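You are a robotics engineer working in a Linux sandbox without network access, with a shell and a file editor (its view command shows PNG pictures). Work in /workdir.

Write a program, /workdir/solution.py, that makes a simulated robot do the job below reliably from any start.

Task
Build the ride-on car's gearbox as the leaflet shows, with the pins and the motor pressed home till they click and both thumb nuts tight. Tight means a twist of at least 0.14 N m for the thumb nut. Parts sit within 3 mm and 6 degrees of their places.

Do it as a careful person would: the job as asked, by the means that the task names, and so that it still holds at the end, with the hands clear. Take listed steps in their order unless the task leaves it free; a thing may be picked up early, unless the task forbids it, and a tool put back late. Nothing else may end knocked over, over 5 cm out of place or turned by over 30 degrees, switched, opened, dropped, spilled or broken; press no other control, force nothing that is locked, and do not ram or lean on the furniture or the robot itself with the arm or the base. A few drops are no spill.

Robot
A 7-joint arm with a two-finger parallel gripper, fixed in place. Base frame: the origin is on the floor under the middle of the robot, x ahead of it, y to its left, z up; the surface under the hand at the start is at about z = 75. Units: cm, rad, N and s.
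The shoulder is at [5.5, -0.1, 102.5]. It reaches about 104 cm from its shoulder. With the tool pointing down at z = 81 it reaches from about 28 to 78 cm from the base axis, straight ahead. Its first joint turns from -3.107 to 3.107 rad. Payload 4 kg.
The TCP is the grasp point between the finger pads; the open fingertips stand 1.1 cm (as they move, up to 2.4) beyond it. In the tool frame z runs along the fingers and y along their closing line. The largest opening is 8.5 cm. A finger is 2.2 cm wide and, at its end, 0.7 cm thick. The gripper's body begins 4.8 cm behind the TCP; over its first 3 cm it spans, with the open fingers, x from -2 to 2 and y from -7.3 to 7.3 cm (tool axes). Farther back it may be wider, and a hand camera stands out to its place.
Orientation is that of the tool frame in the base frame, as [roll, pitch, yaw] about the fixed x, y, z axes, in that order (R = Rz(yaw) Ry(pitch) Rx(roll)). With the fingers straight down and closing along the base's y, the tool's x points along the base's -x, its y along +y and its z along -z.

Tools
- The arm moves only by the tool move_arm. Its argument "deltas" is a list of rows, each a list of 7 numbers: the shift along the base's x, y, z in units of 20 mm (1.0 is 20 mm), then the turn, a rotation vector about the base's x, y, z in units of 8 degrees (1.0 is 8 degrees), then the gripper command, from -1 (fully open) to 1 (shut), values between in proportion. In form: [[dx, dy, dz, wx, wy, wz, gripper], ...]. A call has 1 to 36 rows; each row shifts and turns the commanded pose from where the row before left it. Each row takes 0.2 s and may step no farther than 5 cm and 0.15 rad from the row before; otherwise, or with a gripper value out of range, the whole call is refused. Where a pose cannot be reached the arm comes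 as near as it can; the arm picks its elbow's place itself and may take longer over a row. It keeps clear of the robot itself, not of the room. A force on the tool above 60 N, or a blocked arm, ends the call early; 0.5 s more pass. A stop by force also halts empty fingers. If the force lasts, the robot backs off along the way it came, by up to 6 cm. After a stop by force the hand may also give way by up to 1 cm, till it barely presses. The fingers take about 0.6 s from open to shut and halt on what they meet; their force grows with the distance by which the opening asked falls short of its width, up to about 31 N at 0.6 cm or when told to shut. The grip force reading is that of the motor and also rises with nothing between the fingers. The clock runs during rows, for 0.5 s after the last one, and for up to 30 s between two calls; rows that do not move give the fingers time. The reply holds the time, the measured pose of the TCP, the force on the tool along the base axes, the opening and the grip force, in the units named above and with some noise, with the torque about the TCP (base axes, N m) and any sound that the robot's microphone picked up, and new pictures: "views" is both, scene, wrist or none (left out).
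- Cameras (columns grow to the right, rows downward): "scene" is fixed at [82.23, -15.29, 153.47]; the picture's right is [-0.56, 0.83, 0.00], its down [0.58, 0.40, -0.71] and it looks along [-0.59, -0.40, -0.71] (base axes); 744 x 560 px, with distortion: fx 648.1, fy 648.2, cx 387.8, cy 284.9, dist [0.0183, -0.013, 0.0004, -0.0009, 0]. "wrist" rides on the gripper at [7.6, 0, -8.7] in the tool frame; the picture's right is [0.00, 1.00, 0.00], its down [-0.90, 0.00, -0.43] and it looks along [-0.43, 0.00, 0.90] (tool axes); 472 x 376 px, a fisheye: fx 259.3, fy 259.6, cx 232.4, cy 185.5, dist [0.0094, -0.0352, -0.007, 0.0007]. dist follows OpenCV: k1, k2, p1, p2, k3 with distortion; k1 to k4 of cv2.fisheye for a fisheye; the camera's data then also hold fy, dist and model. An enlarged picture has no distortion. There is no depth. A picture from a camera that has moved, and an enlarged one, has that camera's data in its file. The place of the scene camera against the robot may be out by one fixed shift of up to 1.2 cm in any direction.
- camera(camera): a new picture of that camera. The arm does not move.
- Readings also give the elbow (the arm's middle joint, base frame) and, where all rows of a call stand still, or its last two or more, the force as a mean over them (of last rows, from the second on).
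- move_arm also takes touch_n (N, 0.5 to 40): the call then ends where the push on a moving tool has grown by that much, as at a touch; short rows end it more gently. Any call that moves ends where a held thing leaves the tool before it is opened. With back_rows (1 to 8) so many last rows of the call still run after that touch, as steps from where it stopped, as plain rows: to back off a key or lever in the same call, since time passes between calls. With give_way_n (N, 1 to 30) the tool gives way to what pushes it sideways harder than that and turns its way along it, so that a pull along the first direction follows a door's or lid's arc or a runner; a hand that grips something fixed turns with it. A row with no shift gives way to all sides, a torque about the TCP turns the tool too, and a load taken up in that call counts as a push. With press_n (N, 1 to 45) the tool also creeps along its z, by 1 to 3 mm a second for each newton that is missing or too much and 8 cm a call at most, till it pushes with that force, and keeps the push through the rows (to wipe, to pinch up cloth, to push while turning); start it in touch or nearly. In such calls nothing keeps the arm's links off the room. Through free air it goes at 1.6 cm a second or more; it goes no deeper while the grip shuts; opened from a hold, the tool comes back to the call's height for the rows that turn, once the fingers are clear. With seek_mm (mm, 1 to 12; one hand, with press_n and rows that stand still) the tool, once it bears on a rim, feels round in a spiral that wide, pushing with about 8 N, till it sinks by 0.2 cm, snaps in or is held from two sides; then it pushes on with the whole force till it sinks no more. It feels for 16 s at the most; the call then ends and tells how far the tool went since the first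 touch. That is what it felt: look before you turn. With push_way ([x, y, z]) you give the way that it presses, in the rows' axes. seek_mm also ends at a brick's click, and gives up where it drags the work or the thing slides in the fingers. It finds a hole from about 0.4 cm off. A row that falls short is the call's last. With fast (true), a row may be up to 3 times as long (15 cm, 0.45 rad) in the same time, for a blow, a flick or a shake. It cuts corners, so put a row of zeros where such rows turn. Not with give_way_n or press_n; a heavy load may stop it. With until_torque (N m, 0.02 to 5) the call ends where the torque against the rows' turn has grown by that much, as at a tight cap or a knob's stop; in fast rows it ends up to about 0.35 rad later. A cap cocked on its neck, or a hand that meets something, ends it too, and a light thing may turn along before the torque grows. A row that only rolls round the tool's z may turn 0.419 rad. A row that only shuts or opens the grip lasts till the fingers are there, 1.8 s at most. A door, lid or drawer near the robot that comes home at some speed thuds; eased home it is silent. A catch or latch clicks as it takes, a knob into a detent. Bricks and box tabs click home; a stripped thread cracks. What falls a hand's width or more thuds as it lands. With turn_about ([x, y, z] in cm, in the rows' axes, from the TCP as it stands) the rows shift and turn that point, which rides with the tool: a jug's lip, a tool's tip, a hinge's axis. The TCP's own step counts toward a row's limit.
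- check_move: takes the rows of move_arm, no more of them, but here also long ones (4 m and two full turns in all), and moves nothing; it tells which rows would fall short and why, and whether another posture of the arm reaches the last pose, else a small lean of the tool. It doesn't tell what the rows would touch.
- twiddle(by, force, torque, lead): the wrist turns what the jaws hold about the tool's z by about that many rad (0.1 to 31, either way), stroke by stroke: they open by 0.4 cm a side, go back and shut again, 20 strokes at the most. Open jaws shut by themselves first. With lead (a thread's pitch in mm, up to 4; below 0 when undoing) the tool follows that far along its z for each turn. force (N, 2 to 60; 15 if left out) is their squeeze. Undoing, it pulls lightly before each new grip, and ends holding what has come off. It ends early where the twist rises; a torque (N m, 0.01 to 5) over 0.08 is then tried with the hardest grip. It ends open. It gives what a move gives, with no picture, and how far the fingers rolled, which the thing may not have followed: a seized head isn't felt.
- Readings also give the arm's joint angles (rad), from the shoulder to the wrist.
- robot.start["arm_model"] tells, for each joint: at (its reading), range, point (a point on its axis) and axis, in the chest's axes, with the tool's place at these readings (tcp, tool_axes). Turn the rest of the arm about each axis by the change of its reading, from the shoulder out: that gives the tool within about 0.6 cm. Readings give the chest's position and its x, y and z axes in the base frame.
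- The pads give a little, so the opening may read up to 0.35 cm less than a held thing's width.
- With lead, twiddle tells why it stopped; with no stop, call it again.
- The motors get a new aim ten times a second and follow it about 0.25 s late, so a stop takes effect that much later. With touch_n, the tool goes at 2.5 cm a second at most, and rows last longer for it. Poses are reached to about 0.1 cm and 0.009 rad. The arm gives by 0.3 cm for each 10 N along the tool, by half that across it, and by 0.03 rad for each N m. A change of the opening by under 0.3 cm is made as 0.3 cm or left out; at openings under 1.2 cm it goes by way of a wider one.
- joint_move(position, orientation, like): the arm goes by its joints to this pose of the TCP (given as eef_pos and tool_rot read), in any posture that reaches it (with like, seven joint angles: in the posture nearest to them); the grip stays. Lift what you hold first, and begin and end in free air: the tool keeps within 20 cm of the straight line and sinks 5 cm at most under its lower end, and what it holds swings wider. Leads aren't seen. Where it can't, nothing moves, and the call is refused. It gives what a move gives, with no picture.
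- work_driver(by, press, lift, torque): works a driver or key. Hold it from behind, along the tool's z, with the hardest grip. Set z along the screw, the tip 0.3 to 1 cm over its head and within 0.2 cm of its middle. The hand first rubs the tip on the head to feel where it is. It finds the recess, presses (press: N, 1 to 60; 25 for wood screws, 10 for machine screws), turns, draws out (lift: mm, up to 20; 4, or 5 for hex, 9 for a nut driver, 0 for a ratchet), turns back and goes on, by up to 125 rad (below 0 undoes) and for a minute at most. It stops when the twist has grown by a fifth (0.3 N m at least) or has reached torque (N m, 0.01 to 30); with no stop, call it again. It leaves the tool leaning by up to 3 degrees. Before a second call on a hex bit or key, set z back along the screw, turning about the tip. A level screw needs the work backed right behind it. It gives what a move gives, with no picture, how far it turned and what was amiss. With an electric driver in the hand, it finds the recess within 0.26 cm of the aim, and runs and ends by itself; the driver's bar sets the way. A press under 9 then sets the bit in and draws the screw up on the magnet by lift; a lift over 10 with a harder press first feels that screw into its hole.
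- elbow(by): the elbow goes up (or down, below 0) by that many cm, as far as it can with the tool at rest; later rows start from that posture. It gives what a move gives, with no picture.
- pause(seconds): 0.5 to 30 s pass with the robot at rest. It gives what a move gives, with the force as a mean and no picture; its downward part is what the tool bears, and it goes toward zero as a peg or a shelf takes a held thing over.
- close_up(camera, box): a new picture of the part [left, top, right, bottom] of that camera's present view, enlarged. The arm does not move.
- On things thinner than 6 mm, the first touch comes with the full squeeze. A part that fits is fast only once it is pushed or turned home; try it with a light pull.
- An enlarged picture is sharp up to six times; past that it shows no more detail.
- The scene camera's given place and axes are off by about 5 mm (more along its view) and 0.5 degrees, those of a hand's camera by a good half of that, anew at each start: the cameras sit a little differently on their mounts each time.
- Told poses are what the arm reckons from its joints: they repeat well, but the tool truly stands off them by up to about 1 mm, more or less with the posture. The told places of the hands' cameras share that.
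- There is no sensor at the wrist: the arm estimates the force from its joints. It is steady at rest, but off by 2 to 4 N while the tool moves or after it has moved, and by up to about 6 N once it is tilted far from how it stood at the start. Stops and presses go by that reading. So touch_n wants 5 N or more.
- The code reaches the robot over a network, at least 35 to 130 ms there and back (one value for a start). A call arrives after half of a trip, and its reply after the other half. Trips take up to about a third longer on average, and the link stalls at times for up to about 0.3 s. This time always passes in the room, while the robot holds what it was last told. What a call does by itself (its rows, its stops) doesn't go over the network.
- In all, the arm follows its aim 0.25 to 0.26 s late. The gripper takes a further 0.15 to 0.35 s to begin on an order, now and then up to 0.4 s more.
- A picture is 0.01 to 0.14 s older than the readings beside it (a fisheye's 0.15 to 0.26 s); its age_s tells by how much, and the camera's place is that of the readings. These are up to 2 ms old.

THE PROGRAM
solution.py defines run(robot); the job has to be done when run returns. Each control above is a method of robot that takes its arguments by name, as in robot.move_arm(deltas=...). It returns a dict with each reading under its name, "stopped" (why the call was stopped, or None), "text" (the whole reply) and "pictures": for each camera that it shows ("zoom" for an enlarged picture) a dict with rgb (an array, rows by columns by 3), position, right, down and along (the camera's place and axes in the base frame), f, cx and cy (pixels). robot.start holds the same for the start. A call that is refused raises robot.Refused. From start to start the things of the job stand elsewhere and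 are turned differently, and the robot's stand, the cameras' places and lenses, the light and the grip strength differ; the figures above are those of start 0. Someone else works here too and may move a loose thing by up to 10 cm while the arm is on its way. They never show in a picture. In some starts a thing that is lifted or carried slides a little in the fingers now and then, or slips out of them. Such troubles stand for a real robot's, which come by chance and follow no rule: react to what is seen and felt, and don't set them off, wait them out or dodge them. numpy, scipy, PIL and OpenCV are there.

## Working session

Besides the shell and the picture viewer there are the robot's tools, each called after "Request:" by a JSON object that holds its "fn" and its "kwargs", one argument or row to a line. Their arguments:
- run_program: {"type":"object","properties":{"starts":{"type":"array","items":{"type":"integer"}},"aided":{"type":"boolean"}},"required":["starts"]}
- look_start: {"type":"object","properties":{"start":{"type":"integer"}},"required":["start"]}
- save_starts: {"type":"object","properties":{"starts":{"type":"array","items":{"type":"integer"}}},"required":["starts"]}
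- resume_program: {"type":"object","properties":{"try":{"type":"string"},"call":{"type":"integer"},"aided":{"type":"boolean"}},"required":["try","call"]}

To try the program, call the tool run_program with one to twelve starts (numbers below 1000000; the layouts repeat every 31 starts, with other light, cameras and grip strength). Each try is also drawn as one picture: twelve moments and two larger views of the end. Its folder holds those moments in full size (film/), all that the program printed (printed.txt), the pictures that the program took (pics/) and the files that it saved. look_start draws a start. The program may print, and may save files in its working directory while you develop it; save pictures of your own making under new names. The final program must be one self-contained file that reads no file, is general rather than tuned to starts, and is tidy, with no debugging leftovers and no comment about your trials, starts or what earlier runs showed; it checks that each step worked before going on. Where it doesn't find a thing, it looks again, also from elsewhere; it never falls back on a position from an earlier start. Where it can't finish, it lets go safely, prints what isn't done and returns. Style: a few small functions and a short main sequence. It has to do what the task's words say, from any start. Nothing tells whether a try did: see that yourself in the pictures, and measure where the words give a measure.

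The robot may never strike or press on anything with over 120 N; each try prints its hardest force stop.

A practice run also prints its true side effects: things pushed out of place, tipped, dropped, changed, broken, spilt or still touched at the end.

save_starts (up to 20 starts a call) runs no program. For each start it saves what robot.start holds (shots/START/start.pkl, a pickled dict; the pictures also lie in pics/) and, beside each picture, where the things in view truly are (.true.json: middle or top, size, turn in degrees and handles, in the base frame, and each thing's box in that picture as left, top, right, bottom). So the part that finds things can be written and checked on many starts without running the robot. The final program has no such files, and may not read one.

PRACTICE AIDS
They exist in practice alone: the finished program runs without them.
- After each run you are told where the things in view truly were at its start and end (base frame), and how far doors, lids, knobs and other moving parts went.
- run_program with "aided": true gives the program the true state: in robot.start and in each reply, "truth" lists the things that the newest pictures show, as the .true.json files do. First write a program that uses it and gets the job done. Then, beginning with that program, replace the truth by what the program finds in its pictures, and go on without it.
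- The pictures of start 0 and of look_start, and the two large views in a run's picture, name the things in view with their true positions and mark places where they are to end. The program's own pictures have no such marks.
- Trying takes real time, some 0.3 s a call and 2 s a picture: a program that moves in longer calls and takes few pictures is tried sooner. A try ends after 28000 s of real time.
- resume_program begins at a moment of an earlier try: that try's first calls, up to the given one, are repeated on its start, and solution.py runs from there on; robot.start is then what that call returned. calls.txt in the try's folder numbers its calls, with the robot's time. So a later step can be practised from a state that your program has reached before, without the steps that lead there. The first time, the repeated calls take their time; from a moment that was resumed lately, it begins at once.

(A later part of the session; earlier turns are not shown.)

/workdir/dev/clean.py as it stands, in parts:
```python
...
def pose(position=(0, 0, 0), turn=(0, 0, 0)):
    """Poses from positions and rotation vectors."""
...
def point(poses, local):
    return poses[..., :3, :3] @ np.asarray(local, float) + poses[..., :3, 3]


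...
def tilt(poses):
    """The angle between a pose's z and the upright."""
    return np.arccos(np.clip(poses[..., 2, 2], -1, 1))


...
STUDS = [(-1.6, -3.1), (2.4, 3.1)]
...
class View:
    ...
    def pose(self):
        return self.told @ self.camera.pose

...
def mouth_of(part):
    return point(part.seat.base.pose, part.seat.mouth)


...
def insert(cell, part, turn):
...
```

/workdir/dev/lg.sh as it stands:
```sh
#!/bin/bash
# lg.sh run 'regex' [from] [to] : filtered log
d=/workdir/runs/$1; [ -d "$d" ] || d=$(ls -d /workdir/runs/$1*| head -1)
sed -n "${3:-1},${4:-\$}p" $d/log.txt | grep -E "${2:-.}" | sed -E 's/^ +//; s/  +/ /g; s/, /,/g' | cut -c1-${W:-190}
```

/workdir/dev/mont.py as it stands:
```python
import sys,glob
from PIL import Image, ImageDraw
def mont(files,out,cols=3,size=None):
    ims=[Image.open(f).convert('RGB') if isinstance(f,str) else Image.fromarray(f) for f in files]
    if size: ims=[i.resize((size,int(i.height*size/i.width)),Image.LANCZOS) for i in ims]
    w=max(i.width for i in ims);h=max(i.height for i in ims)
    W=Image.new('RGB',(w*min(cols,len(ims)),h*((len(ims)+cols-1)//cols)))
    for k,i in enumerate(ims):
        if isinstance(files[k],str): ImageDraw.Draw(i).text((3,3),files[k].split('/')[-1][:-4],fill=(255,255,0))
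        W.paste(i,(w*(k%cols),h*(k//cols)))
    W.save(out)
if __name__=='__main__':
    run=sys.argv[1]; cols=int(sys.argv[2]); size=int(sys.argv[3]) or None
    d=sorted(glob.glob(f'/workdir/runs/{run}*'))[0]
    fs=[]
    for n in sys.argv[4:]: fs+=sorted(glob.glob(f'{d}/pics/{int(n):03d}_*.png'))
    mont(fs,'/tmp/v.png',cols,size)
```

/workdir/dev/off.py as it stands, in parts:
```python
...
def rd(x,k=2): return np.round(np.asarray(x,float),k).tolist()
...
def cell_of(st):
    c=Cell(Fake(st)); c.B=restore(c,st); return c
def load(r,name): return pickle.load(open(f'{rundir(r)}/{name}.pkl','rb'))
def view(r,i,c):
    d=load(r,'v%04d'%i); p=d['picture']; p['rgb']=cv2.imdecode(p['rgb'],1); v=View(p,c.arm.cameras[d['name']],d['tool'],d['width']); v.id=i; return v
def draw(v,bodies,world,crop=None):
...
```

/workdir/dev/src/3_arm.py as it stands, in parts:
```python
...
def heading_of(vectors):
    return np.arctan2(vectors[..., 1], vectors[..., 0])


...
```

Request:
{"fn": "run_program", "kwargs": {
  "starts": [102,103,104,105,106,107,108,109,110,111,112,113]
}}

```text
start 102: the program ran to its end; ended at 1353 s after 539 calls; force stops 0; side effects: none; picture: runs/032_start102/film.png
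truly, at the start (base frame, cm): output gear middle [45.8, -50.5, 77.4], turned 114.0 degrees; blue gear middle [39.2, -28.0, 77.7], turned 55.0 degrees; orange gear middle [68.0, -31.1, 77.7], turned -113.0 degrees; green gear middle [53.5, -14.9, 77.6], turned 6.0 degrees; gearbox cover middle [87.2, -15.0, 79.0], turned 141.0 degrees; steel pin middle [76.0, -0.8, 79.0], turned -135.0 degrees; steel pin middle [73.6, -3.2, 79.0], turned -135.0 degrees; steel pin middle [71.2, -5.6, 79.0], turned -135.0 degrees; steel pin middle [68.8, -8.0, 79.0], turned -135.0 degrees; thumb nut middle [80.8, -1.4, 77.0], turned -91.0 degrees; thumb nut middle [43.3, -21.1, 76.0], turned -153.0 degrees; drive motor middle [47.9, -36.0, 79.7], turned 153.0 degrees; gearbox case middle [61.8, -23.7, 79.9], turned -135.0 degrees; gearbox job board middle [61.9, -23.7, 77.1], turned -135.0 degrees
truly, at the end (base frame, cm): gearbox cover middle [61.9, -23.7, 81.0], turned -135.0 degrees; thumb nut middle [60.7, -20.4, 82.9], turned -151.0 degrees; thumb nut middle [62.3, -27.6, 82.9], turned -77.0 degrees; drive motor middle [57.2, -28.5, 83.8], turned 156.0 degrees; gearbox case middle [61.8, -23.7, 79.9], turned -135.0 degrees; gearbox job board middle [61.9, -23.7, 77.1], turned -135.0 degrees; toy gearbox leaflet middle [68.7, -55.7, 88.3], turned -135.0 degrees; test button middle [86.3, -33.9, 77.0], slid to -0.0 (shut 0.0, open 0.3); tester spring middle [89.9, -34.0, 77.5], slid to -0.0 (shut 0.0, open 0.3); battery tester middle [89.1, -36.8, 76.5], turned -135.0 degrees; tester needle middle [91.2, -37.7, 76.9], turned to 0.0 degrees (shut 0.0, open 85.0)
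truly, parts that move: test button slides from 0 (shut) to 3 (open) mm: -0 at the start, -0 to -0 on the way, -0 at the end; tester spring slides from 0 (shut) to 3 (open) mm: -0 at the start, -0 to -0 on the way, -0 at the end; charger switch slides from 0 (shut) to 14 (open) mm: 0 at the start, 0 to 0 on the way, 0 at the end; tester needle turns from 0 (shut) to 85 (open) degrees: 0 at the start, 0 to 0 on the way, 0 at the end

start 103: the program ran to its end; ended at 1351 s after 530 calls; force stops 0; side effects: none; picture: runs/032_start103/film.png
truly, at the start (base frame, cm): output gear middle [32.4, -35.1, 77.1], turned 60.0 degrees; blue gear middle [38.1, -15.9, 77.7], turned -177.0 degrees; orange gear middle [54.8, -29.6, 77.7], turned -67.0 degrees; green gear middle [48.7, -23.3, 77.6], turned 101.0 degrees; gearbox cover middle [81.5, -2.7, 78.8], turned -94.0 degrees; steel pin middle [72.5, 9.8, 79.0], turned -135.0 degrees; steel pin middle [70.1, 7.4, 79.0], turned -135.0 degrees; steel pin middle [67.7, 5.0, 79.0], turned -135.0 degrees; steel pin middle [65.3, 2.6, 79.0], turned -135.0 degrees; thumb nut middle [67.2, -16.8, 77.0], turned -104.0 degrees; thumb nut middle [61.0, -21.6, 77.0], turned 139.0 degrees; drive motor middle [57.6, -1.8, 79.7], turned 105.0 degrees
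truly, at the end (base frame, cm): gearbox cover middle [58.3, -13.1, 81.0], turned -135.0 degrees; thumb nut middle [58.8, -17.0, 82.9], turned -137.0 degrees; thumb nut middle [57.2, -9.8, 82.9], turned 136.0 degrees; drive motor middle [53.7, -17.9, 83.8], turned 60.0 degrees; gearbox case middle [58.3, -13.1, 79.9], turned -135.0 degrees; gearbox job board middle [58.3, -13.1, 77.1], turned -135.0 degrees; toy gearbox leaflet middle [64.0, -45.3, 88.3], turned -137.0 degrees; test button middle [82.7, -23.3, 77.0], slid to -0.0 (shut 0.0, open 0.3); tester spring middle [86.4, -23.4, 77.5], slid to -0.0 (shut 0.0, open 0.3); battery tester middle [85.6, -26.2, 76.5], turned -135.0 degrees
truly, parts that move: test button slides from 0 (shut) to 3 (open) mm: -0 at the start, -0 to -0 on the way, -0 at the end; tester spring slides from 0 (shut) to 3 (open) mm: -0 at the start, -0 to -0 on the way, -0 at the end

start 104: the program crashed; ended at 1571 s after 683 calls; force stops 0; side effects: none; picture: runs/032_start104/film.png
truly, at the start (base frame, cm): output gear middle [5.6, -57.1, 77.4], turned -42.0 degrees; blue gear middle [39.7, -57.7, 77.7], turned -93.0 degrees; orange gear middle [45.7, -32.5, 77.7], turned 144.0 degrees; green gear middle [18.2, -41.7, 77.6], turned -58.0 degrees; gearbox cover middle [63.3, -52.7, 78.8], turned 89.0 degrees; steel pin middle [63.2, -39.3, 79.0], turned 180.0 degrees; steel pin middle [59.8, -39.3, 79.0], turned 180.0 degrees; steel pin middle [56.4, -39.3, 79.0], turned 180.0 degrees; steel pin middle [53.0, -39.3, 79.0], turned 180.0 degrees; thumb nut middle [55.6, -60.4, 76.0], turned -122.0 degrees; thumb nut middle [35.8, -31.7, 77.0], turned -130.0 degrees; drive motor middle [4.4,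 -35.3, 79.7], turned 144.0 degrees; toy gearbox leaflet middle [20.0, -73.0, 88.3], turned 180.0 degrees; gearbox case middle [36.9, -45.5, 79.9], turned 180.0 degrees; gearbox job board middle [37.0, -45.5, 77.1], turned 180.0 degrees
truly, at the end (base frame, cm): gearbox cover middle [36.9, -45.6, 81.0], turned 180.0 degrees; thumb nut middle [38.5, -42.4, 82.9], turned 144.0 degrees; thumb nut middle [34.8, -46.9, 83.5], turned 116.0 degrees; drive motor middle [4.4, -35.3, 79.7], turned 144.0 degrees; gearbox case middle [36.9, -45.5, 79.9], turned -180.0 degrees; gearbox job board middle [37.0, -45.5, 77.1], turned 180.0 degrees; test button middle [47.0, -70.0, 77.0], slid to -0.0 (shut 0.0, open 0.3); toy gearbox leaflet middle [20.0, -73.0, 88.3], turned 180.0 degrees; tester spring middle [49.5, -72.6, 77.5], slid to -0.0 (shut 0.0, open 0.3); battery tester middle [47.0, -74.0, 76.5], turned 180.0 degrees; screwdriver middle [61.3, -64.3, 75.8], turned -160.0 degrees; rechargeable battery middle [48.3, -88.0, 75.9], turned -174.0 degrees
truly, parts that move: test button slides from 0 (shut) to 3 (open) mm: -0 at the start, -0 to -0 on the way, -0 at the end; charger switch slides from 0 (shut) to 14 (open) mm: 0 at the start, 0 to 0 on the way, 0 at the end; tester spring slides from 0 (shut) to 3 (open) mm: -0 at the start, -0 to -0 on the way, -0 at the end
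thumb nut 2: it does not stand in its seat
thumb nut 2: it does not stand in its seat
Traceback (most recent call last):
  File "solution.py", line 1758, in run
    try: _run(Rec(robot))
         ~~~~^^^^^^^^^^^^
  File "solution.py", line 1618, in run
    install(cell, cell.to_do[0])
    ~~~~~~~^^^^^^^^^^^^^^^^^^^^^
  File "solution.py", line 1741, in install
    _install(cell, part)
    ~~~~~~~~^^^^^^^^^^^^
  File "solution.py", line 1596, in install
    clear_hand(cell, keep=part.held and cell.misses % 2 == 0)
    ~~~~~~~~~~^^^^^^^^^^^^^^^^^^^^^^^^^^^^^^^^^^^^^^^^^^^^^^^
  File "solution.py", line 1582, in clear_hand
    arm.glide(raised(arm.aim, max(0, SAFE_Z + (6 if keep else 16) - arm.aim[2, 3])), step=2)
    ~~~~~~~~~^^^^^^^^^^^^^^^^^^^^^^^^^^^^^^^^^^^^^^^^^^^^^^^^^^^^^^^^^^^^^^^^^^^^^^^^^^^^^^^
  File "solution.py", line 771, in glide
    return self.follow([nudged(self.aim, part * change) for part in eased(change, step)], **options)
           ~~~~~~~~~~~^^^^^^^^^^^^^^^^^^^^^^^^^^^^^^^^^^^^^^^^^^^^^^^^^^^^^^^^^^^^^^^^^^^^^^^^^^^^^^
  File "solution.py", line 1681, in follow
    r = _follow(self, path, hold, **k); print('       dev', rd(difference(self.aim, self.tool)[:3]), rd(np.degrees(difference(self.aim, self.tool)[3:]), 1), file=DEV['raw'], flush=True); return r
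  File "solution.py", line 756, in follow
    self.read(self.robot.move_arm(deltas=np.array(rows).tolist(), **options))
              ~~~~~~~~~~~~~~~~~~~^^^^^^^^^^^^^^^^^^^^^^^^^^^^^^^^^^^^^^^^^^^
  File "solution.py", line 1638, in f
    if DEV['cell'] and (DEV['cell'].arm.reply['clock'] > float(OPT.get('clock', 2800)) or time.time() - DEV['t0'] > float(OPT.get('real', 4800))): raise SystemError('dev cap')
                                                                                                                                                   ^^^^^^^^^^^^^^^^^^^^^^^^^^^^
SystemError: dev cap

start 105: the program ran to its end; ended at 1520 s after 582 calls; force stops 0; side effects: none; picture: runs/032_start105/film.png
truly, at the start (base frame, cm): output gear middle [35.8, -38.7, 77.1], turned -150.0 degrees; blue gear middle [41.6, -18.0, 77.7], turned -20.0 degrees; orange gear middle [44.2, -27.5, 77.7], turned 162.0 degrees; green gear middle [26.9, -23.9, 77.6], turned 49.0 degrees; gearbox cover middle [78.5, -2.4, 79.0], turned 171.0 degrees; steel pin middle [68.9, 13.4, 79.0], turned -135.0 degrees; steel pin middle [66.5, 11.0, 79.0], turned -135.0 degrees; steel pin middle [64.1, 8.6, 79.0], turned -135.0 degrees; steel pin middle [61.7, 6.2, 79.0], turned -135.0 degrees; thumb nut middle [47.7, -4.1, 77.0], turned -52.0 degrees; thumb nut middle [51.5, 4.3, 77.0], turned 157.0 degrees; drive motor middle [68.7, 6.7, 79.7], turned -108.0 degrees; gearbox case middle [54.7, -9.6, 79.9], turned -135.0 degrees; gearbox job board middle [54.8, -9.5, 77.1], turned -135.0 degrees; toy gearbox leaflet middle [60.9, -40.6, 88.3], turned -137.0 degrees
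truly, at the end (base frame, cm): gearbox cover middle [54.8, -9.6, 81.0], turned -135.0 degrees; thumb nut middle [53.6, -6.3, 82.9], turned -74.0 degrees; thumb nut middle [55.2, -13.5, 82.9], turned 124.0 degrees; drive motor middle [50.1, -14.4, 83.8], turned 163.0 degrees; gearbox case middle [54.7, -9.6, 79.9], turned -135.0 degrees; gearbox job board middle [54.8, -9.5, 77.1], turned -135.0 degrees; toy gearbox leaflet middle [60.9, -40.6, 88.3], turned -137.0 degrees; test button middle [79.2, -19.8, 77.0], slid to -0.0 (shut 0.0, open 0.3); tester spring middle [82.8, -19.8, 77.5], slid to -0.0 (shut 0.0, open 0.3); battery tester middle [82.0, -22.6, 76.5], turned -135.0 degrees; tester needle middle [84.2, -23.5, 76.9], turned to 0.0 degrees (shut 0.0, open 85.0)
truly, parts that move: test button slides from 0 (shut) to 3 (open) mm: -0 at the start, -0 to -0 on the way, -0 at the end; tester spring slides from 0 (shut) to 3 (open) mm: -0 at the start, -0 to -0 on the way, -0 at the end; charger switch slides from 0 (shut) to 14 (open) mm: 0 at the start, 0 to 0 on the way, 0 at the end; tester needle turns from 0 (shut) to 85 (open) degrees: 0 at the start, 0 to 0 on the way, 0 at the end
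blue gear: it is no longer there
blue gear: it slipped out of the fingers
motor: it slipped out of the fingers

start 106: the program crashed; ended at 1733 s after 598 calls; force stops 0; side effects: none; picture: runs/032_start106/film.png
truly, at the start (base frame, cm): output gear middle [46.2, -52.7, 77.4], turned 64.0 degrees; blue gear middle [73.4, -27.0, 77.7], turned -97.0 degrees; orange gear middle [52.8, -33.7, 77.7], turned 35.0 degrees; green gear middle [37.3, -43.8, 77.6], turned -63.0 degrees; gearbox cover middle [87.5, -5.6, 78.8], turned -47.0 degrees; steel pin middle [76.0, -0.8, 79.0], turned -135.0 degrees; steel pin middle [73.6, -3.2, 79.0], turned -135.0 degrees; steel pin middle [71.2, -5.6, 79.0], turned -135.0 degrees; steel pin middle [68.8, -8.0, 79.0], turned -135.0 degrees; thumb nut middle [44.2, -19.5, 76.1], turned 42.0 degrees; thumb nut middle [46.9, -28.3, 77.0], turned 23.0 degrees; drive motor middle [54.6, -17.5, 79.7], turned 66.0 degrees
truly, at the end (base frame, cm): gearbox cover middle [61.9, -23.7, 81.0], turned -135.0 degrees; thumb nut middle [60.7, -20.4, 82.9], turned -80.0 degrees; thumb nut middle [62.4, -27.6, 82.9], turned 85.0 degrees; drive motor middle [54.6, -17.5, 79.7], turned 66.0 degrees; gearbox case middle [61.8, -23.7, 79.9], turned -135.0 degrees; gearbox job board middle [61.9, -23.7, 77.1], turned -135.0 degrees; test button middle [86.3, -33.9, 77.0], slid to -0.0 (shut 0.0, open 0.3); toy gearbox leaflet middle [65.9, -56.1, 88.3], turned -134.0 degrees; tester spring middle [89.9, -34.0, 77.5], slid to -0.0 (shut 0.0, open 0.3); battery tester middle [89.1, -36.8, 76.5], turned -135.0 degrees; screwdriver middle [92.3, -19.7, 75.8], turned -115.0 degrees; rechargeable battery middle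 [99.9, -45.6, 75.9], turned -129.0 degrees; green box lid middle [100.9, -47.2, 77.8], turned to -0.0 degrees (shut 0.0, open 115.0); charger switch middle [105.6, -28.7, 77.9], slid to 0.0 (shut 0.0, open 1.4); rechargeable battery middle [101.1, -47.4, 75.9], turned -129.0 degrees; green box middle [101.1, -47.3, 76.1], turned -129.0 degrees
truly, parts that move: test button slides from 0 (shut) to 3 (open) mm: -0 at the start, -0 to -0 on the way, -0 at the end; charger switch slides from 0 (shut) to 14 (open) mm: 0 at the start, 0 to 0 on the way, 0 at the end; tester spring slides from 0 (shut) to 3 (open) mm: -0 at the start, -0 to -0 on the way, -0 at the end; green box lid turns from 0 (shut) to 115 (open) degrees: -0 at the start, -0 to -0 on the way, -0 at the end
pin 3: it slipped out of the fingers
pin 3: it slipped out of the fingers
orange gear: it slipped out of the fingers
orange gear: it slipped out of the fingers
thumb nut 2: it is no longer there
Traceback (most recent call last):
  File "solution.py", line 1758, in run
    try: _run(Rec(robot))
         ~~~~^^^^^^^^^^^^
  File "solution.py", line 1618, in run
    install(cell, cell.to_do[0])
    ~~~~~~~^^^^^^^^^^^^^^^^^^^^^
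  File "solution.py", line 1741, in install
    _install(cell, part)
    ~~~~~~~~^^^^^^^^^^^^
  File "solution.py", line 1592, in install
    if attempt(cell, part):
       ~~~~~~~^^^^^^^^^^^^
  File "solution.py", line 1715, in g
    try: r = f(*a, **k)
             ~^^^^^^^^^
  File "solution.py", line 1567, in attempt
    tighten(cell, part)
    ~~~~~~~^^^^^^^^^^^^
  File "solution.py", line 1542, in tighten
    arm.glide(raised(arm.aim, 3.5))
    ~~~~~~~~~^^^^^^^^^^^^^^^^^^^^^^
  File "solution.py", line 771, in glide
    return self.follow([nudged(self.aim, part * change) for part in eased(change, step)], **options)
           ~~~~~~~~~~~^^^^^^^^^^^^^^^^^^^^^^^^^^^^^^^^^^^^^^^^^^^^^^^^^^^^^^^^^^^^^^^^^^^^^^^^^^^^^^
  File "solution.py", line 1681, in follow
    r = _follow(self, path, hold, **k); print('       dev', rd(difference(self.aim, self.tool)[:3]), rd(np.degrees(difference(self.aim, self.tool)[3:]), 1), file=DEV['raw'], flush=True); return r
  File "solution.py", line 756, in follow
    self.read(self.robot.move_arm(deltas=np.array(rows).tolist(), **options))
              ~~~~~~~~~~~~~~~~~~~^^^^^^^^^^^^^^^^^^^^^^^^^^^^^^^^^^^^^^^^^^^
  File "solution.py", line 1638, in f
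    if DEV['cell'] and (DEV['cell'].arm.reply['clock'] > float(OPT.get('clock', 2800)) or time.time() - DEV['t0'] > float(OPT.get('real', 4800))): raise SystemError('dev cap')
                                                                                                                                                   ^^^^^^^^^^^^^^^^^^^^^^^^^^^^
SystemError: dev cap

start 107: the program ran to its end; ended at 1325 s after 511 calls; force stops 0; side effects: none; picture: runs/032_start107/film.png
truly, at the start (base frame, cm): output gear middle [4.0, -57.6, 77.4], turned 93.0 degrees; blue gear middle [33.4, -34.9, 77.7], turned 148.0 degrees; orange gear middle [-0.3, -43.3, 77.7], turned 63.0 degrees; green gear middle [17.0, -57.4, 77.6], turned -75.0 degrees; gearbox cover middle [47.2, -59.3, 78.8], turned -9.0 degrees; steel pin middle [58.2, -39.3, 79.0], turned 180.0 degrees; steel pin middle [54.8, -39.3, 79.0], turned 180.0 degrees; steel pin middle [51.4, -39.3, 79.0], turned 180.0 degrees; steel pin middle [48.0, -39.3, 79.0], turned 180.0 degrees; thumb nut middle [63.8, -43.4, 77.0], turned -102.0 degrees; thumb nut middle [34.6, -54.0, 77.0], turned -15.0 degrees; drive motor middle [11.4, -37.9, 79.7], turned 108.0 degrees; gearbox case middle [31.9, -45.5, 79.9], turned 180.0 degrees; gearbox job board middle [32.0, -45.5, 77.1], turned 180.0 degrees; toy gearbox leaflet middle [15.0, -73.0, 88.3], turned 180.0 degrees
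truly, at the end (base frame, cm): gearbox cover middle [31.9, -45.5, 81.0], turned 180.0 degrees; thumb nut middle [29.5, -48.6, 82.9], turned 176.0 degrees; thumb nut middle [33.5, -42.4, 82.9], turned -42.0 degrees; drive motor middle [25.2, -45.6, 83.8], turned 95.0 degrees; gearbox case middle [31.9, -45.5, 79.9], turned -180.0 degrees; gearbox job board middle [32.0, -45.5, 77.1], turned 180.0 degrees; toy gearbox leaflet middle [15.0, -73.0, 88.3], turned 180.0 degrees; test button middle [42.0, -70.0, 77.0], slid to -0.0 (shut 0.0, open 0.3); tester spring middle [44.5, -72.6, 77.5], slid to -0.0 (shut 0.0, open 0.3); battery tester middle [42.0, -74.0, 76.5], turned 180.0 degrees; tester needle middle [42.8, -76.2, 76.9], turned to 0.0 degrees (shut 0.0, open 85.0)
truly, parts that move: test button slides from 0 (shut) to 3 (open) mm: -0 at the start, -0 to -0 on the way, -0 at the end; tester spring slides from 0 (shut) to 3 (open) mm: -0 at the start, -0 to -0 on the way, -0 at the end; tester needle turns from 0 (shut) to 85 (open) degrees: 0 at the start, 0 to 0 on the way, 0 at the end

start 108: the program ran to its end; ended at 1538 s after 549 calls; force stops 0; side effects: none; picture: runs/032_start108/film.png
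truly, at the start (base frame, cm): output gear middle [6.4, -32.9, 77.4], turned -90.0 degrees; blue gear middle [2.1, -52.3, 76.4], turned 8.0 degrees; orange gear middle [23.2, -36.0, 77.7], turned 107.0 degrees; green gear middle [18.7, -58.6, 77.6], turned 153.0 degrees; gearbox cover middle [60.0, -60.3, 79.0], turned 165.0 degrees; steel pin middle [63.2, -39.3, 79.0], turned 180.0 degrees; steel pin middle [59.8, -39.3, 79.0], turned 180.0 degrees; steel pin middle [56.4, -39.3, 79.0], turned 180.0 degrees; steel pin middle [53.0, -39.3, 79.0], turned 180.0 degrees; thumb nut middle [43.1, -36.7, 77.0], turned -126.0 degrees; thumb nut middle [55.9, -30.0, 76.1], turned -180.0 degrees; drive motor middle [12.2, -58.3, 79.7], turned -20.0 degrees; gearbox case middle [36.9, -45.5, 79.9], turned 180.0 degrees; gearbox job board middle [37.0, -45.5, 77.1], turned 180.0 degrees
truly, at the end (base frame, cm): gearbox cover middle [36.9, -45.6, 81.0], turned -180.0 degrees; thumb nut middle [34.5, -48.6, 82.9], turned -157.0 degrees; thumb nut middle [38.5, -42.4, 82.9], turned 2.0 degrees; drive motor middle [30.2, -45.7, 83.8], turned -21.0 degrees; gearbox case middle [36.9, -45.5, 79.9], turned -180.0 degrees; gearbox job board middle [37.0, -45.5, 77.1], turned 180.0 degrees; toy gearbox leaflet middle [20.0, -73.0, 88.3], turned 180.0 degrees; test button middle [47.0, -70.0, 77.0], slid to -0.0 (shut 0.0, open 0.3); tester spring middle [49.5, -72.6, 77.5], slid to -0.0 (shut 0.0, open 0.3); battery tester middle [47.0, -74.0, 76.5], turned 180.0 degrees; tester needle middle [47.8, -76.2, 76.9], turned to 0.0 degrees (shut 0.0, open 85.0)
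truly, parts that move: test button slides from 0 (shut) to 3 (open) mm: -0 at the start, -0 to -0 on the way, -0 at the end; tester spring slides from 0 (shut) to 3 (open) mm: -0 at the start, -0 to -0 on the way, -0 at the end; tester needle turns from 0 (shut) to 85 (open) degrees: 0 at the start, 0 to 0 on the way, 0 at the end; charger switch slides from 0 (shut) to 14 (open) mm: 0 at the start, 0 to 0 on the way, 0 at the end
pin 4: it slipped out of the fingers
output gear: it slipped out of the fingers

start 109: the program ran to its end; ended at 1604 s after 651 calls; force stops 0; side effects: none; picture: runs/032_start109/film.png
truly, at the start (base frame, cm): output gear middle [69.7, -29.4, 77.4], turned -55.0 degrees; blue gear middle [61.0, -41.3, 77.7], turned 124.0 degrees; orange gear middle [47.8, -22.9, 77.7], turned 132.0 degrees; green gear middle [32.9, -43.3, 76.3], turned -21.0 degrees; gearbox cover middle [79.6, -15.8, 78.8], turned 142.0 degrees; steel pin middle [76.0, -0.8, 79.0], turned -135.0 degrees; steel pin middle [73.6, -3.2, 79.0], turned -135.0 degrees; steel pin middle [71.2, -5.6, 79.0], turned -135.0 degrees; steel pin middle [68.8, -8.0, 79.0], turned -135.0 degrees; thumb nut middle [73.8, 6.3, 77.0], turned 8.0 degrees; thumb nut middle [88.0, 0.2, 75.6], turned 60.0 degrees; drive motor middle [47.4, -37.5, 79.7], turned 110.0 degrees
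truly, at the end (base frame, cm): gearbox cover middle [61.9, -23.7, 81.0], turned -135.0 degrees; thumb nut middle [62.3, -27.6, 82.9], turned -78.0 degrees; thumb nut middle [60.7, -20.4, 82.9], turned -42.0 degrees; drive motor middle [57.2, -28.5, 83.8], turned 111.0 degrees; gearbox case middle [61.8, -23.8, 79.9], turned -135.0 degrees; gearbox job board middle [61.9, -23.7, 77.1], turned -135.0 degrees; toy gearbox leaflet middle [69.2, -55.3, 88.3], turned -135.0 degrees; test button middle [86.3, -33.9, 77.0], slid to -0.0 (shut 0.0, open 0.3); tester spring middle [89.9, -34.0, 77.5], slid to -0.0 (shut 0.0, open 0.3); battery tester middle [89.1, -36.8, 76.5], turned -135.0 degrees; tester needle middle [91.2, -37.7, 76.9], turned to 0.0 degrees (shut 0.0, open 85.0)
truly, parts that move: test button slides from 0 (shut) to 3 (open) mm: -0 at the start, -0 to -0 on the way, -0 at the end; tester spring slides from 0 (shut) to 3 (open) mm: -0 at the start, -0 to -0 on the way, -0 at the end; charger switch slides from 0 (shut) to 14 (open) mm: 0 at the start, 0 to 0 on the way, 0 at the end; tester needle turns from 0 (shut) to 85 (open) degrees: 0 at the start, 0 to 0 on the way, 0 at the end
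cover: it slipped out of the fingers
thumb nut 1: the fingers met something
thumb nut 1: the fingers met something
thumb nut 1: the fingers met something
thumb nut 1: the fingers met something
thumb nut 1: the fingers met something

start 110: the program ran to its end; ended at 1430 s after 600 calls; force stops 0; side effects: none; picture: runs/032_start110/film.png
truly, at the start (base frame, cm): output gear middle [27.6, -52.8, 76.9], turned 59.0 degrees; blue gear middle [43.3, -37.9, 77.7], turned 129.0 degrees; orange gear middle [55.7, -35.2, 77.7], turned -11.0 degrees; green gear middle [39.1, -54.0, 77.6], turned -134.0 degrees; gearbox cover middle [69.4, -15.1, 78.8], turned -158.0 degrees; steel pin middle [65.4, -4.3, 79.0], turned -135.0 degrees; steel pin middle [63.0, -6.7, 79.0], turned -135.0 degrees; steel pin middle [60.6, -9.1, 79.0], turned -135.0 degrees; steel pin middle [58.2, -11.5, 79.0], turned -135.0 degrees; thumb nut middle [77.1, -22.5, 76.0], turned 64.0 degrees; thumb nut middle [63.4, -1.7, 77.0], turned 59.0 degrees; drive motor middle [46.7, -50.5, 79.7], turned 122.0 degrees
truly, at the end (base frame, cm): gearbox cover middle [51.2, -27.3, 81.0], turned -135.0 degrees; thumb nut middle [50.1, -24.0, 82.9], turned -43.0 degrees; thumb nut middle [51.7, -31.2, 82.9], turned 38.0 degrees; drive motor middle [46.5, -32.1, 83.8], turned 107.0 degrees; gearbox case middle [51.2, -27.3, 79.9], turned -135.0 degrees; gearbox job board middle [51.3, -27.2, 77.1], turned -135.0 degrees; toy gearbox leaflet middle [57.7, -59.2, 88.3], turned -136.0 degrees; test button middle [75.7, -37.5, 77.0], slid to -0.0 (shut 0.0, open 0.3); tester spring middle [79.3, -37.5, 77.5], slid to -0.0 (shut 0.0, open 0.3); battery tester middle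 [78.5, -40.3, 76.5], turned -135.0 degrees
truly, parts that move: test button slides from 0 (shut) to 3 (open) mm: -0 at the start, -0 to -0 on the way, -0 at the end; tester spring slides from 0 (shut) to 3 (open) mm: -0 at the start, -0 to -0 on the way, -0 at the end; charger switch slides from 0 (shut) to 14 (open) mm: 0 at the start, 0 to 0 on the way, 0 at the end

start 111: the program ran to its end; ended at 1452 s after 559 calls; force stops 0; side effects: none; picture: runs/032_start111/film.png
truly, at the start (base frame, cm): output gear middle [-1.5, -55.3, 77.3], turned 23.0 degrees; blue gear middle [37.8, -34.8, 76.5], turned -29.0 degrees; orange gear middle [11.0, -46.8, 77.7], turned 34.0 degrees; green gear middle [4.3, -37.2, 77.6], turned 106.0 degrees; gearbox cover middle [57.4, -59.7, 79.0], turned 94.0 degrees; steel pin middle [58.2, -44.3, 79.0], turned 180.0 degrees; steel pin middle [54.8, -44.3, 79.0], turned 180.0 degrees; steel pin middle [51.4, -44.3, 79.0], turned 180.0 degrees; steel pin middle [48.0, -44.3, 79.0], turned 180.0 degrees; thumb nut middle [56.5, -40.8, 77.0], turned 55.0 degrees; thumb nut middle [58.5, -35.0, 75.6], turned 141.0 degrees; drive motor middle [2.7, -64.0, 79.7], turned 122.0 degrees
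truly, at the end (base frame, cm): green gear middle [27.5, -51.0, 80.7], turned -163.0 degrees; gearbox cover middle [31.9, -50.6, 81.0], turned 180.0 degrees; thumb nut middle [29.5, -53.6, 82.9], turned -12.0 degrees; thumb nut middle [33.4, -47.4, 82.9], turned 142.0 degrees; drive motor middle [25.2, -50.6, 83.8], turned 146.0 degrees; gearbox case middle [31.8, -50.5, 79.9], turned -180.0 degrees; gearbox job board middle [32.0, -50.5, 77.1], turned 180.0 degrees; toy gearbox leaflet middle [15.0, -78.0, 88.3], turned 180.0 degrees; test button middle [42.0, -75.0, 77.0], slid to -0.0 (shut 0.0, open 0.3); tester spring middle [44.5, -77.6, 77.5], slid to -0.0 (shut 0.0, open 0.3); battery tester middle [42.0, -79.0, 76.5], turned 180.0 degrees; tester needle middle [42.8, -81.2, 76.9], turned to 0.0 degrees (shut 0.0, open 85.0)
truly, parts that move: test button slides from 0 (shut) to 3 (open) mm: -0 at the start, -0 to -0 on the way, -0 at the end; tester spring slides from 0 (shut) to 3 (open) mm: -0 at the start, -0 to -0 on the way, -0 at the end; charger switch slides from 0 (shut) to 14 (open) mm: 0 at the start, 0 to 0 on the way, 0 at the end; tester needle turns from 0 (shut) to 85 (open) degrees: 0 at the start, 0 to 0 on the way, 0 at the end
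thumb nut 2: the fingers missed it

start 112: the program ran to its end; ended at 1380 s after 555 calls; force stops 0; side effects: none; picture: runs/032_start112/film.png
truly, at the start (base frame, cm): output gear middle [48.0, -33.3, 77.4], turned 37.0 degrees; blue gear middle [32.9, -40.7, 77.7], turned 53.0 degrees; orange gear middle [27.9, -35.5, 77.7], turned -81.0 degrees; green gear middle [40.8, -44.8, 77.6], turned -137.0 degrees; gearbox cover middle [80.5, -3.8, 78.8], turned 37.0 degrees; steel pin middle [72.5, 2.8, 79.0], turned -135.0 degrees; steel pin middle [70.1, 0.4, 79.0], turned -135.0 degrees; steel pin middle [67.7, -2.0, 79.0], turned -135.0 degrees; steel pin middle [65.3, -4.4, 79.0], turned -135.0 degrees; thumb nut middle [42.1, -19.3, 77.0], turned 49.0 degrees; thumb nut middle [67.9, -9.6, 77.0], turned 53.0 degrees; drive motor middle [65.0, -38.0, 77.9], turned -60.0 degrees
truly, at the end (base frame, cm): gearbox cover middle [58.3, -20.2, 81.0], turned -135.0 degrees; thumb nut middle [58.8, -24.1, 82.9], turned 33.0 degrees; thumb nut middle [57.2, -16.9, 82.9], turned -40.0 degrees; drive motor middle [53.6, -25.0, 83.8], turned 68.0 degrees; gearbox case middle [58.3, -20.2, 79.9], turned -135.0 degrees; gearbox job board middle [58.3, -20.1, 77.1], turned -135.0 degrees; toy gearbox leaflet middle [65.8, -51.7, 88.3], turned -135.0 degrees; test button middle [82.7, -30.4, 77.0], slid to -0.0 (shut 0.0, open 0.3); battery tester middle [85.6, -33.2, 76.5], turned -135.0 degrees
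truly, parts that move: test button slides from 0 (shut) to 3 (open) mm: -0 at the start, -0 to -0 on the way, -0 at the end

start 113: the program ran to its end; ended at 1446 s after 579 calls; force stops 0; side effects: none; picture: runs/032_start113/film.png
truly, at the start (base frame, cm): output gear middle [32.5, -41.9, 77.2], turned -131.0 degrees; blue gear middle [56.7, -16.4, 77.7], turned -24.0 degrees; orange gear middle [44.4, -55.0, 76.4], turned 66.0 degrees; green gear middle [43.0, -26.7, 77.6], turned -94.0 degrees; gearbox cover middle [84.8, -9.3, 78.8], turned 36.0 degrees; steel pin middle [76.0, -0.8, 79.0], turned -135.0 degrees; steel pin middle [73.6, -3.2, 79.0], turned -135.0 degrees; steel pin middle [71.2, -5.6, 79.0], turned -135.0 degrees; steel pin middle [68.8, -8.0, 79.0], turned -135.0 degrees; thumb nut middle [69.2, 0.1, 77.0], turned -68.0 degrees; thumb nut middle [73.5, -8.7, 77.0], turned -121.0 degrees; drive motor middle [61.5, -42.8, 79.7], turned 41.0 degrees
truly, at the end (base frame, cm): gearbox cover middle [61.9, -23.7, 81.0], turned -135.0 degrees; thumb nut middle [62.3, -27.6, 82.9], turned -70.0 degrees; thumb nut middle [60.7, -20.4, 82.9], turned -138.0 degrees; drive motor middle [57.2, -28.5, 83.8], turned 41.0 degrees; gearbox case middle [61.8, -23.8, 79.9], turned -135.0 degrees; gearbox job board middle [61.9, -23.7, 77.1], turned -135.0 degrees; toy gearbox leaflet middle [69.7, -54.7, 88.3], turned -136.0 degrees; test button middle [86.3, -33.9, 77.0], slid to -0.0 (shut 0.0, open 0.3); tester spring middle [89.9, -34.0, 77.5], slid to -0.0 (shut 0.0, open 0.3); battery tester middle [89.1, -36.8, 76.5], turned -135.0 degrees; tester needle middle [91.2, -37.7, 76.9], turned to 0.0 degrees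 (shut 0.0, open 85.0)
truly, parts that move: test button slides from 0 (shut) to 3 (open) mm: -0 at the start, -0 to -0 on the way, -0 at the end; tester spring slides from 0 (shut) to 3 (open) mm: -0 at the start, -0 to -0 on the way, -0 at the end; tester needle turns from 0 (shut) to 85 (open) degrees: 0 at the start, 0 to 0 on the way, 0 at the end
pin 3: it has not clicked
```

```bash
cd /workdir/dev; n=$(grep -n '===== thumb nut 2' ../runs/032_start104/log.txt | cut -d: -f1); W=150 ./lg.sh 032_start104 'choose_grasp|pick|=====|SETBACK|check|inspect|!|lower|gap|drag|set_down|end,' $n | head -70; echo; n=$(grep -n '===== thumb nut 1' ../runs/032_start109/log.txt | cut -d: -f1); W=170 ./lg.sh 032_start109 'choose_grasp|pick|=====|inspect|!' $n | head -22
```

```text
1280 #526 ===== thumb nut 2
1305 #533 inspect True thumb nut 2 [1.15,-13.49,-0.2] t0.3 y-88.9 
1305 #533 choose_grasp (1.3,0)thumb nut 2 cost 0.66 lean 0 slant 0 w 2.2 at [0.0,0.0,2.66] twist 2 
1322 #538 pick w 2.21 hand [-0.02,-0.0,2.73] ax [-0.0,0.0,-1.0] 
1328 #544 measure_gap hand [0.04,0.04,2.7] ax [-0.012,-0.007,-1.0] 
1336 #549 lower 0.12 of 0.45 off [0.05,-0.06] lag 0.32 F [0.0,0.5,6.6] 
1338 #552 dragging False 
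1340 #555 measure_gap hand [0.04,0.05,2.69] ax [-0.011,-0.011,-1.0] 
1350 #563 lower 0.16 of 0.45 off [-0.04,-0.04] lag 0.32 F [0.4,0.5,5.5] 
1352 #566 dragging False 
1356 #572 measure_gap hand [0.04,0.07,2.67] ax [-0.029,-0.009,-1.0] 
1368 #581 lower 0.08 of 0.45 off [0.01,-0.07] lag 0.32 F [-1.0,0.4,7.1] 
1370 #584 dragging False 
1371 #587 measure_gap hand [0.05,0.04,2.67] ax [-0.025,-0.007,-1.0] 
1380 #592 lower 0.05 of 0.45 off [0.14,-0.03] lag 0.37 F [0.2,0.6,6.9] 
1382 #595 dragging True 
1387 #599 lower 0.07 of 0.70 off [0.15,-0.07] lag 0.44 F [-0.4,1.2,7.1] 
1392 #604 check SETBACK it does not stand in its seat
1392 #604 attempt SETBACK it does not stand in its seat
1414 #614 inspect True thumb nut 2 [2.19,2.93,6.9] t88.9 y-117.7 
1414 #614 choose_grasp (1.3,0)thumb nut 2 cost 10.18 lean 30 slant 59 w 2.2 at [-1.67,0.0,2.1] twist 91 (26s)
1458 #619 pick w 2.11 hand [0.4,-0.0,2.69] ax [0.5,0.0,-0.866] 
1484 #625 set_down [20.97,10.02,0.58] t1.7 y14.6 
1504 #636 inspect True thumb nut 2 [20.68,9.98,-0.04] t0.3 y-94.3 
1504 #636 choose_grasp (1.3,0)thumb nut 2 cost 0.72 lean 0 slant 0 w 2.2 at [-0.0,0.0,2.66] twist 52 
1522 #641 pick w 2.21 hand [-0.01,-0.0,2.57] ax [0.0,0.0,-1.0] 
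1530 #647 measure_gap hand [0.05,0.04,2.53] ax [-0.023,0.012,-1.0] 
1542 #657 lower 0.06 of 0.45 off [0.06,-0.02] lag 0.33 F [-0.2,1.2,6.4] 
1544 #660 dragging False 
1546 #663 measure_gap hand [0.06,0.02,2.53] ax [-0.025,0.016,-1.0] 
1554 #669 lower 0.05 of 0.45 off [0.06,-0.04] lag 0.32 F [-0.2,0.4,6.6] 
1556 #672 dragging True 
1561 #675 lower 0.04 of 0.70 off [0.02,-0.05] lag 0.37 F [1.0,1.8,6.1] 
1565 #680 check SETBACK it does not stand in its seat
1565 #680 attempt SETBACK it does not stand in its seat
1571 #684 end,real 3601 s TODO ['thumb nut 2','motor']

785 #387 ===== thumb nut 1
801 #394 inspect True thumb nut 1 [-35.35,1.63,-1.57] t0.1 y-135.3 
801 #394 choose_grasp (1.3,0)thumb nut 1 cost 2.83 lean 24 slant 24 w 2.2 at [-0.43,0.0,2.75] twist -5 (3s)
814 #397 pick SETBACK the fingers met something
837 #408 inspect True thumb nut 1 [-35.37,1.62,-1.53] t0.1 y-133.1 
837 #408 choose_grasp (1.3,0)thumb nut 1 cost 3.01 lean 24 slant 24 w 2.2 at [-0.41,0.0,2.71] twist -1 
851 #412 pick SETBACK the fingers met something
874 #423 inspect True thumb nut 1 [-35.35,1.65,-1.57] t0.1 y-134.4 
874 #423 choose_grasp (1.3,0)thumb nut 1 cost 3.21 lean 24 slant 24 w 2.2 at [-0.43,0.0,2.75] twist -3 
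888 #426 pick SETBACK the fingers met something
911 #437 inspect True thumb nut 1 [-35.36,1.62,-1.57] t0.1 y-138.1 
911 #437 choose_grasp (1.3,0)thumb nut 1 cost 3.25 lean 30 slant 30 w 2.2 at [-0.42,0.11,2.76] twist -17 
923 #440 pick SETBACK the fingers met something
945 #451 inspect True thumb nut 1 [-35.36,1.62,-1.52] t0.1 y-136.3 
945 #451 choose_grasp (1.3,0)thumb nut 1 cost 3.30 lean 30 slant 30 w 2.2 at [-0.63,0.0,2.7] twist 1 (4s)
960 #455 pick SETBACK the fingers met something
983 #466 inspect True thumb nut 1 [-35.34,1.61,-1.52] t0.1 y-133.7 
983 #466 choose_grasp (1.3,0)thumb nut 1 cost 3.44 lean 30 slant 30 w 2.2 at [-0.61,-0.16,2.7] twist 12 
1000 #471 pick w 2.16 hand [-0.77,-0.0,2.68] ax [0.5,0.0,-0.866] 
1040 #504 ! fingers rolled: 15.708
1120 #515 ! fingers rolled: 15.708
1199 #524 ! fingers rolled: 6.51
```

```bash
cd /workdir/dev; export OMP_NUM_THREADS=1; W=200 ./lg.sh 032_start104 ' fit' | awk '{c=substr($2,2)+0; if(c>=538&&c<=604 && ($0~/nut 2 d/ || $0 ~ /^[0-9]+ #[0-9]+ fit[0-9]+ \[[0-9]+,[0-9]+\] case/)) print}' | cut -c1-200 | sed -n '1,8p;$p'; W=140 ./lg.sh 032_start104 'lower|check|gap|=====' | tail -n 34 | head -12; grep -E '#(39[5-7]) ' ../runs/032_start109/raw.txt | cut -c1-260;  grep -A1 -E '#(39[7]) ' ../runs/032_start109/raw.txt | tail -1; W=100 ./lg.sh 032_start109 ' fit' | awk '{c=substr($2,2)+0; if(c>=394&&c<=397) print}'
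```

```text
1326 #541 fit290 [541] thumb nut 2 d[0.0,0.03,0.0] r0.0 a[1.02]
1326 #541 fit291 [541] thumb nut 2 d[0.01,0.01,-0.02] r0.7 a[1.14]
1328 #544 fit293 [540,543,544] thumb nut 2 d[0.05,0.01,-0.08] r0.3 a[0.67,1.1,0.53] | case d[0.02,-0.04,0.01] r0.0 a[0.03,0.01,0.01] | cover d[0.04,-0.03,-0.05] r0.1 a[0.49,0.03,0.62] | scene d[-0.05,
1328 #544 fit294 [540,543,544] thumb nut 2 d[0.0,0.0,-0.01] r0.3 a[0.67,1.09,0.53] | case d[-0.02,-0.02,0.0] r0.0 a[0.02,0.01,0.01] | cover d[0.02,0.0,-0.01] r0.1 a[0.49,0.03,0.63] | scene d[-0.0,0.01
1338 #552 fit295 [551,552] case d[0.05,-0.22,-0.05] r0.8 a[0.49,0.15]
1340 #555 fit297 [540,554,555] thumb nut 2 d[-0.0,0.0,-0.0] r0.1 a[0.67,1.1,0.53] | case d[-0.0,-0.0,0.01] r0.0 a[0.02,0.01,0.01] | cover d[0.0,0.01,-0.02] r0.0 a[0.49,0.03,0.59] | scene d[-0.0,0.02,0
1340 #555 fit298 [540,554,555] thumb nut 2 d[0.0,0.0,0.0] r0.1 a[0.67,1.1,0.53] | case d[-0.0,0.0,0.0] r0.0 a[0.02,0.01,0.01] | cover d[-0.0,-0.01,-0.01] r0.1 a[0.48,0.03,0.59] | scene d[-0.0,0.0,0.0]
1352 #566 fit299 [565,566] case d[0.05,-0.28,0.11] r2.9 a[0.38,0.14]
1392 #604 fit313 [603,604] thumb nut 2 d[-0.01,0.01,-0.0] r0.5 a[-0.24,0.06] | case d[-0.01,0.02,0.0] r0.0 a[0.02,-0.01] | cover d[-0.0,-0.0,0.0] r0.0 a[0.31,0.7] | scene d[-0.0,-0.0,0.0] r0.0
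924 #390 lower 0.42 of 0.40 off [0.06,-0.03] lag 0.04 F [1.0,0.4,0.0] 
931 #396 lower 1.52 of 1.60 off [0.04,-0.02] lag 0.37 F [0.1,1.1,7.1] 
936 #401 check [0.0,-0.01,2.15] t0.1 y0.0 left 0.02 off [-0.01,0.01] 
936 #401 ===== thumb nut 1
989 #420 measure_gap hand [-1.15,0.03,2.59] ax [0.858,0.002,-0.514] 
1001 #430 lower 0.06 of 0.45 off [-0.07,0.05] lag 0.32 F [0.4,0.7,6.3] 
1004 #436 measure_gap hand [-1.15,0.03,2.59] ax [0.858,0.003,-0.513] 
1016 #446 lower 0.07 of 0.45 off [-0.0,-0.07] lag 0.33 F [0.9,0.6,4.9] 
1022 #455 measure_gap hand [-1.18,0.04,2.64] ax [0.862,0.006,-0.508] 
1034 #465 lower 0.12 of 0.45 off [0.0,0.01] lag 0.33 F [2.1,0.5,4.6] 
1038 #471 measure_gap hand [-1.12,0.04,2.54] ax [0.855,0.007,-0.518] 
1046 #477 lower 0.03 of 0.45 off [0.08,-0.02] lag 0.33 F [2.1,0.7,5.7] 
   811 #395 move_arm 12 [85.94, 0.22, 81.34] F [0.5, -0.1, 0.0] w 3.43 q [0.0, 1.1, 0.0, 0.8, 0.0, 0.8, -0.1] []
   814 #397 move_arm 15 [87.49, 0.26, 78.24] F [3.4, -0.3, 1.9] w 3.4 q [0.0, 1.2, 0.0, 0.7, 0.0, 0.8, -0.1] ["stopped in row 13: the force on the tool changed by as much as was asked; the commanded pose now lies on the row's line, as far along as the tool got
       dev [0.0, 0.0, 0.0] [0.0, 0.0, 0.0]
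801 #394 fit151 [389,392,394] thumb nut 1 d[0.02,-0.01,0.0] r1.6 a[1.49,1.77,1.67]
801 #394 fit152 [389,392,394] thumb nut 1 d[0.0,-0.0,0.0] r0.0 a[1.48,1.77,1.69]
811 #396 fit153 [396] thumb nut 1 d[0.0,0.03,0.0] r0.0 a[1.55]
```

```bash
cd /workdir/dev; export OMP_NUM_THREADS=1; W=200 ./lg.sh 032_start104 'measure_case|fit28[89]|fit292'; cat > /tmp/t.py <<'E'
import sys; sys.path.insert(0,'/workdir/dev')
from off import *
r='032_start104'
f=load(r,'f294'); c=cell_of(f['after']); ims=[]
for i in f['views']:
    v=view(r,i,c); ims.append(draw(v,[c.B['thumb nut 2'],c.case,c.cover],c.world))
f=load(r,'f289'); c=cell_of(f['before']); v=view(r,540,c); ims.append(draw(v,[c.B['thumb nut 2'],c.case,c.cover],c.world))
mont(ims,'/tmp/v.png',2,640)
for n in ('s_pin1','s_outputgear','s_cover','s_thumbnut1','s_thumbnut2','s_end'):
    c=cell_of(load(r,n)); print(n,rd(c.case.pose[:3,3]),round(np.degrees(heading_of(c.case.pose[:,0])),2),round(np.degrees(tilt(c.case.pose)),2),rd(mouth_of(c.B['thumb nut 2'])),rd(point(c.cover.pose,(*STUDS[1],5))),rd(mouth_of(c.B['thumb nut 1'])),rd(point(c.cover.pose,(*STUDS[0],5))))
E
python3 /tmp/t.py
```

```text
43 #11 measure_case True [36.84,-45.56,76.4] t0.0 y179.9 he [0.197,0.023,-0.015,-0.004,-0.005,0.0] 
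1314 #535 fit288 [535] thumb nut 2 d[-0.08,0.05,-0.0] r0.1 a[1.31]
1326 #540 fit289 [540] case d[0.1,-0.01,-0.0] r0.1 a[0.02]
1328 #544 fit292 [544] case d[-0.0,0.0,0.0] r0.0 a[0.01] | cover d[0.0,-0.0,0.0] r0.0 a[0.62] | scene d[-0.01,0.01,-0.0] r0.0
s_pin1 [36.84, -45.56, 76.4] 179.87 0.0 [34.44, -48.65, 83.5] [60.17, -50.35, 81.24] [38.45, -42.46, 83.5] [66.33, -54.41, 81.26]
s_outputgear [36.84, -45.51, 76.32] 179.91 0.15 [34.45, -48.6, 83.43] [60.17, -50.35, 81.24] [38.46, -42.41, 83.41] [66.33, -54.41, 81.26]
s_cover [36.76, -45.48, 76.36] 179.52 0.17 [34.35, -48.55, 83.47] [60.17, -50.35, 81.24] [38.4, -42.39, 83.45] [66.33, -54.41, 81.26]
s_thumbnut1 [36.85, -45.48, 76.29] 179.51 0.09 [34.44, -48.56, 83.39] [34.43, -48.55, 83.44] [38.49, -42.39, 83.39] [38.48, -42.38, 83.45]
s_thumbnut2 [36.75, -45.28, 76.34] 179.07 0.25 [34.3, -48.37, 83.42] [34.41, -48.64, 83.5] [38.4, -42.24, 83.45] [38.44, -42.46, 83.5]
s_end [36.98, -45.29, 76.27] 179.18 0.37 [34.53, -48.4, 83.35] [34.46, -48.74, 83.42] [38.62, -42.26, 83.39] [38.48, -42.55, 83.44]
```

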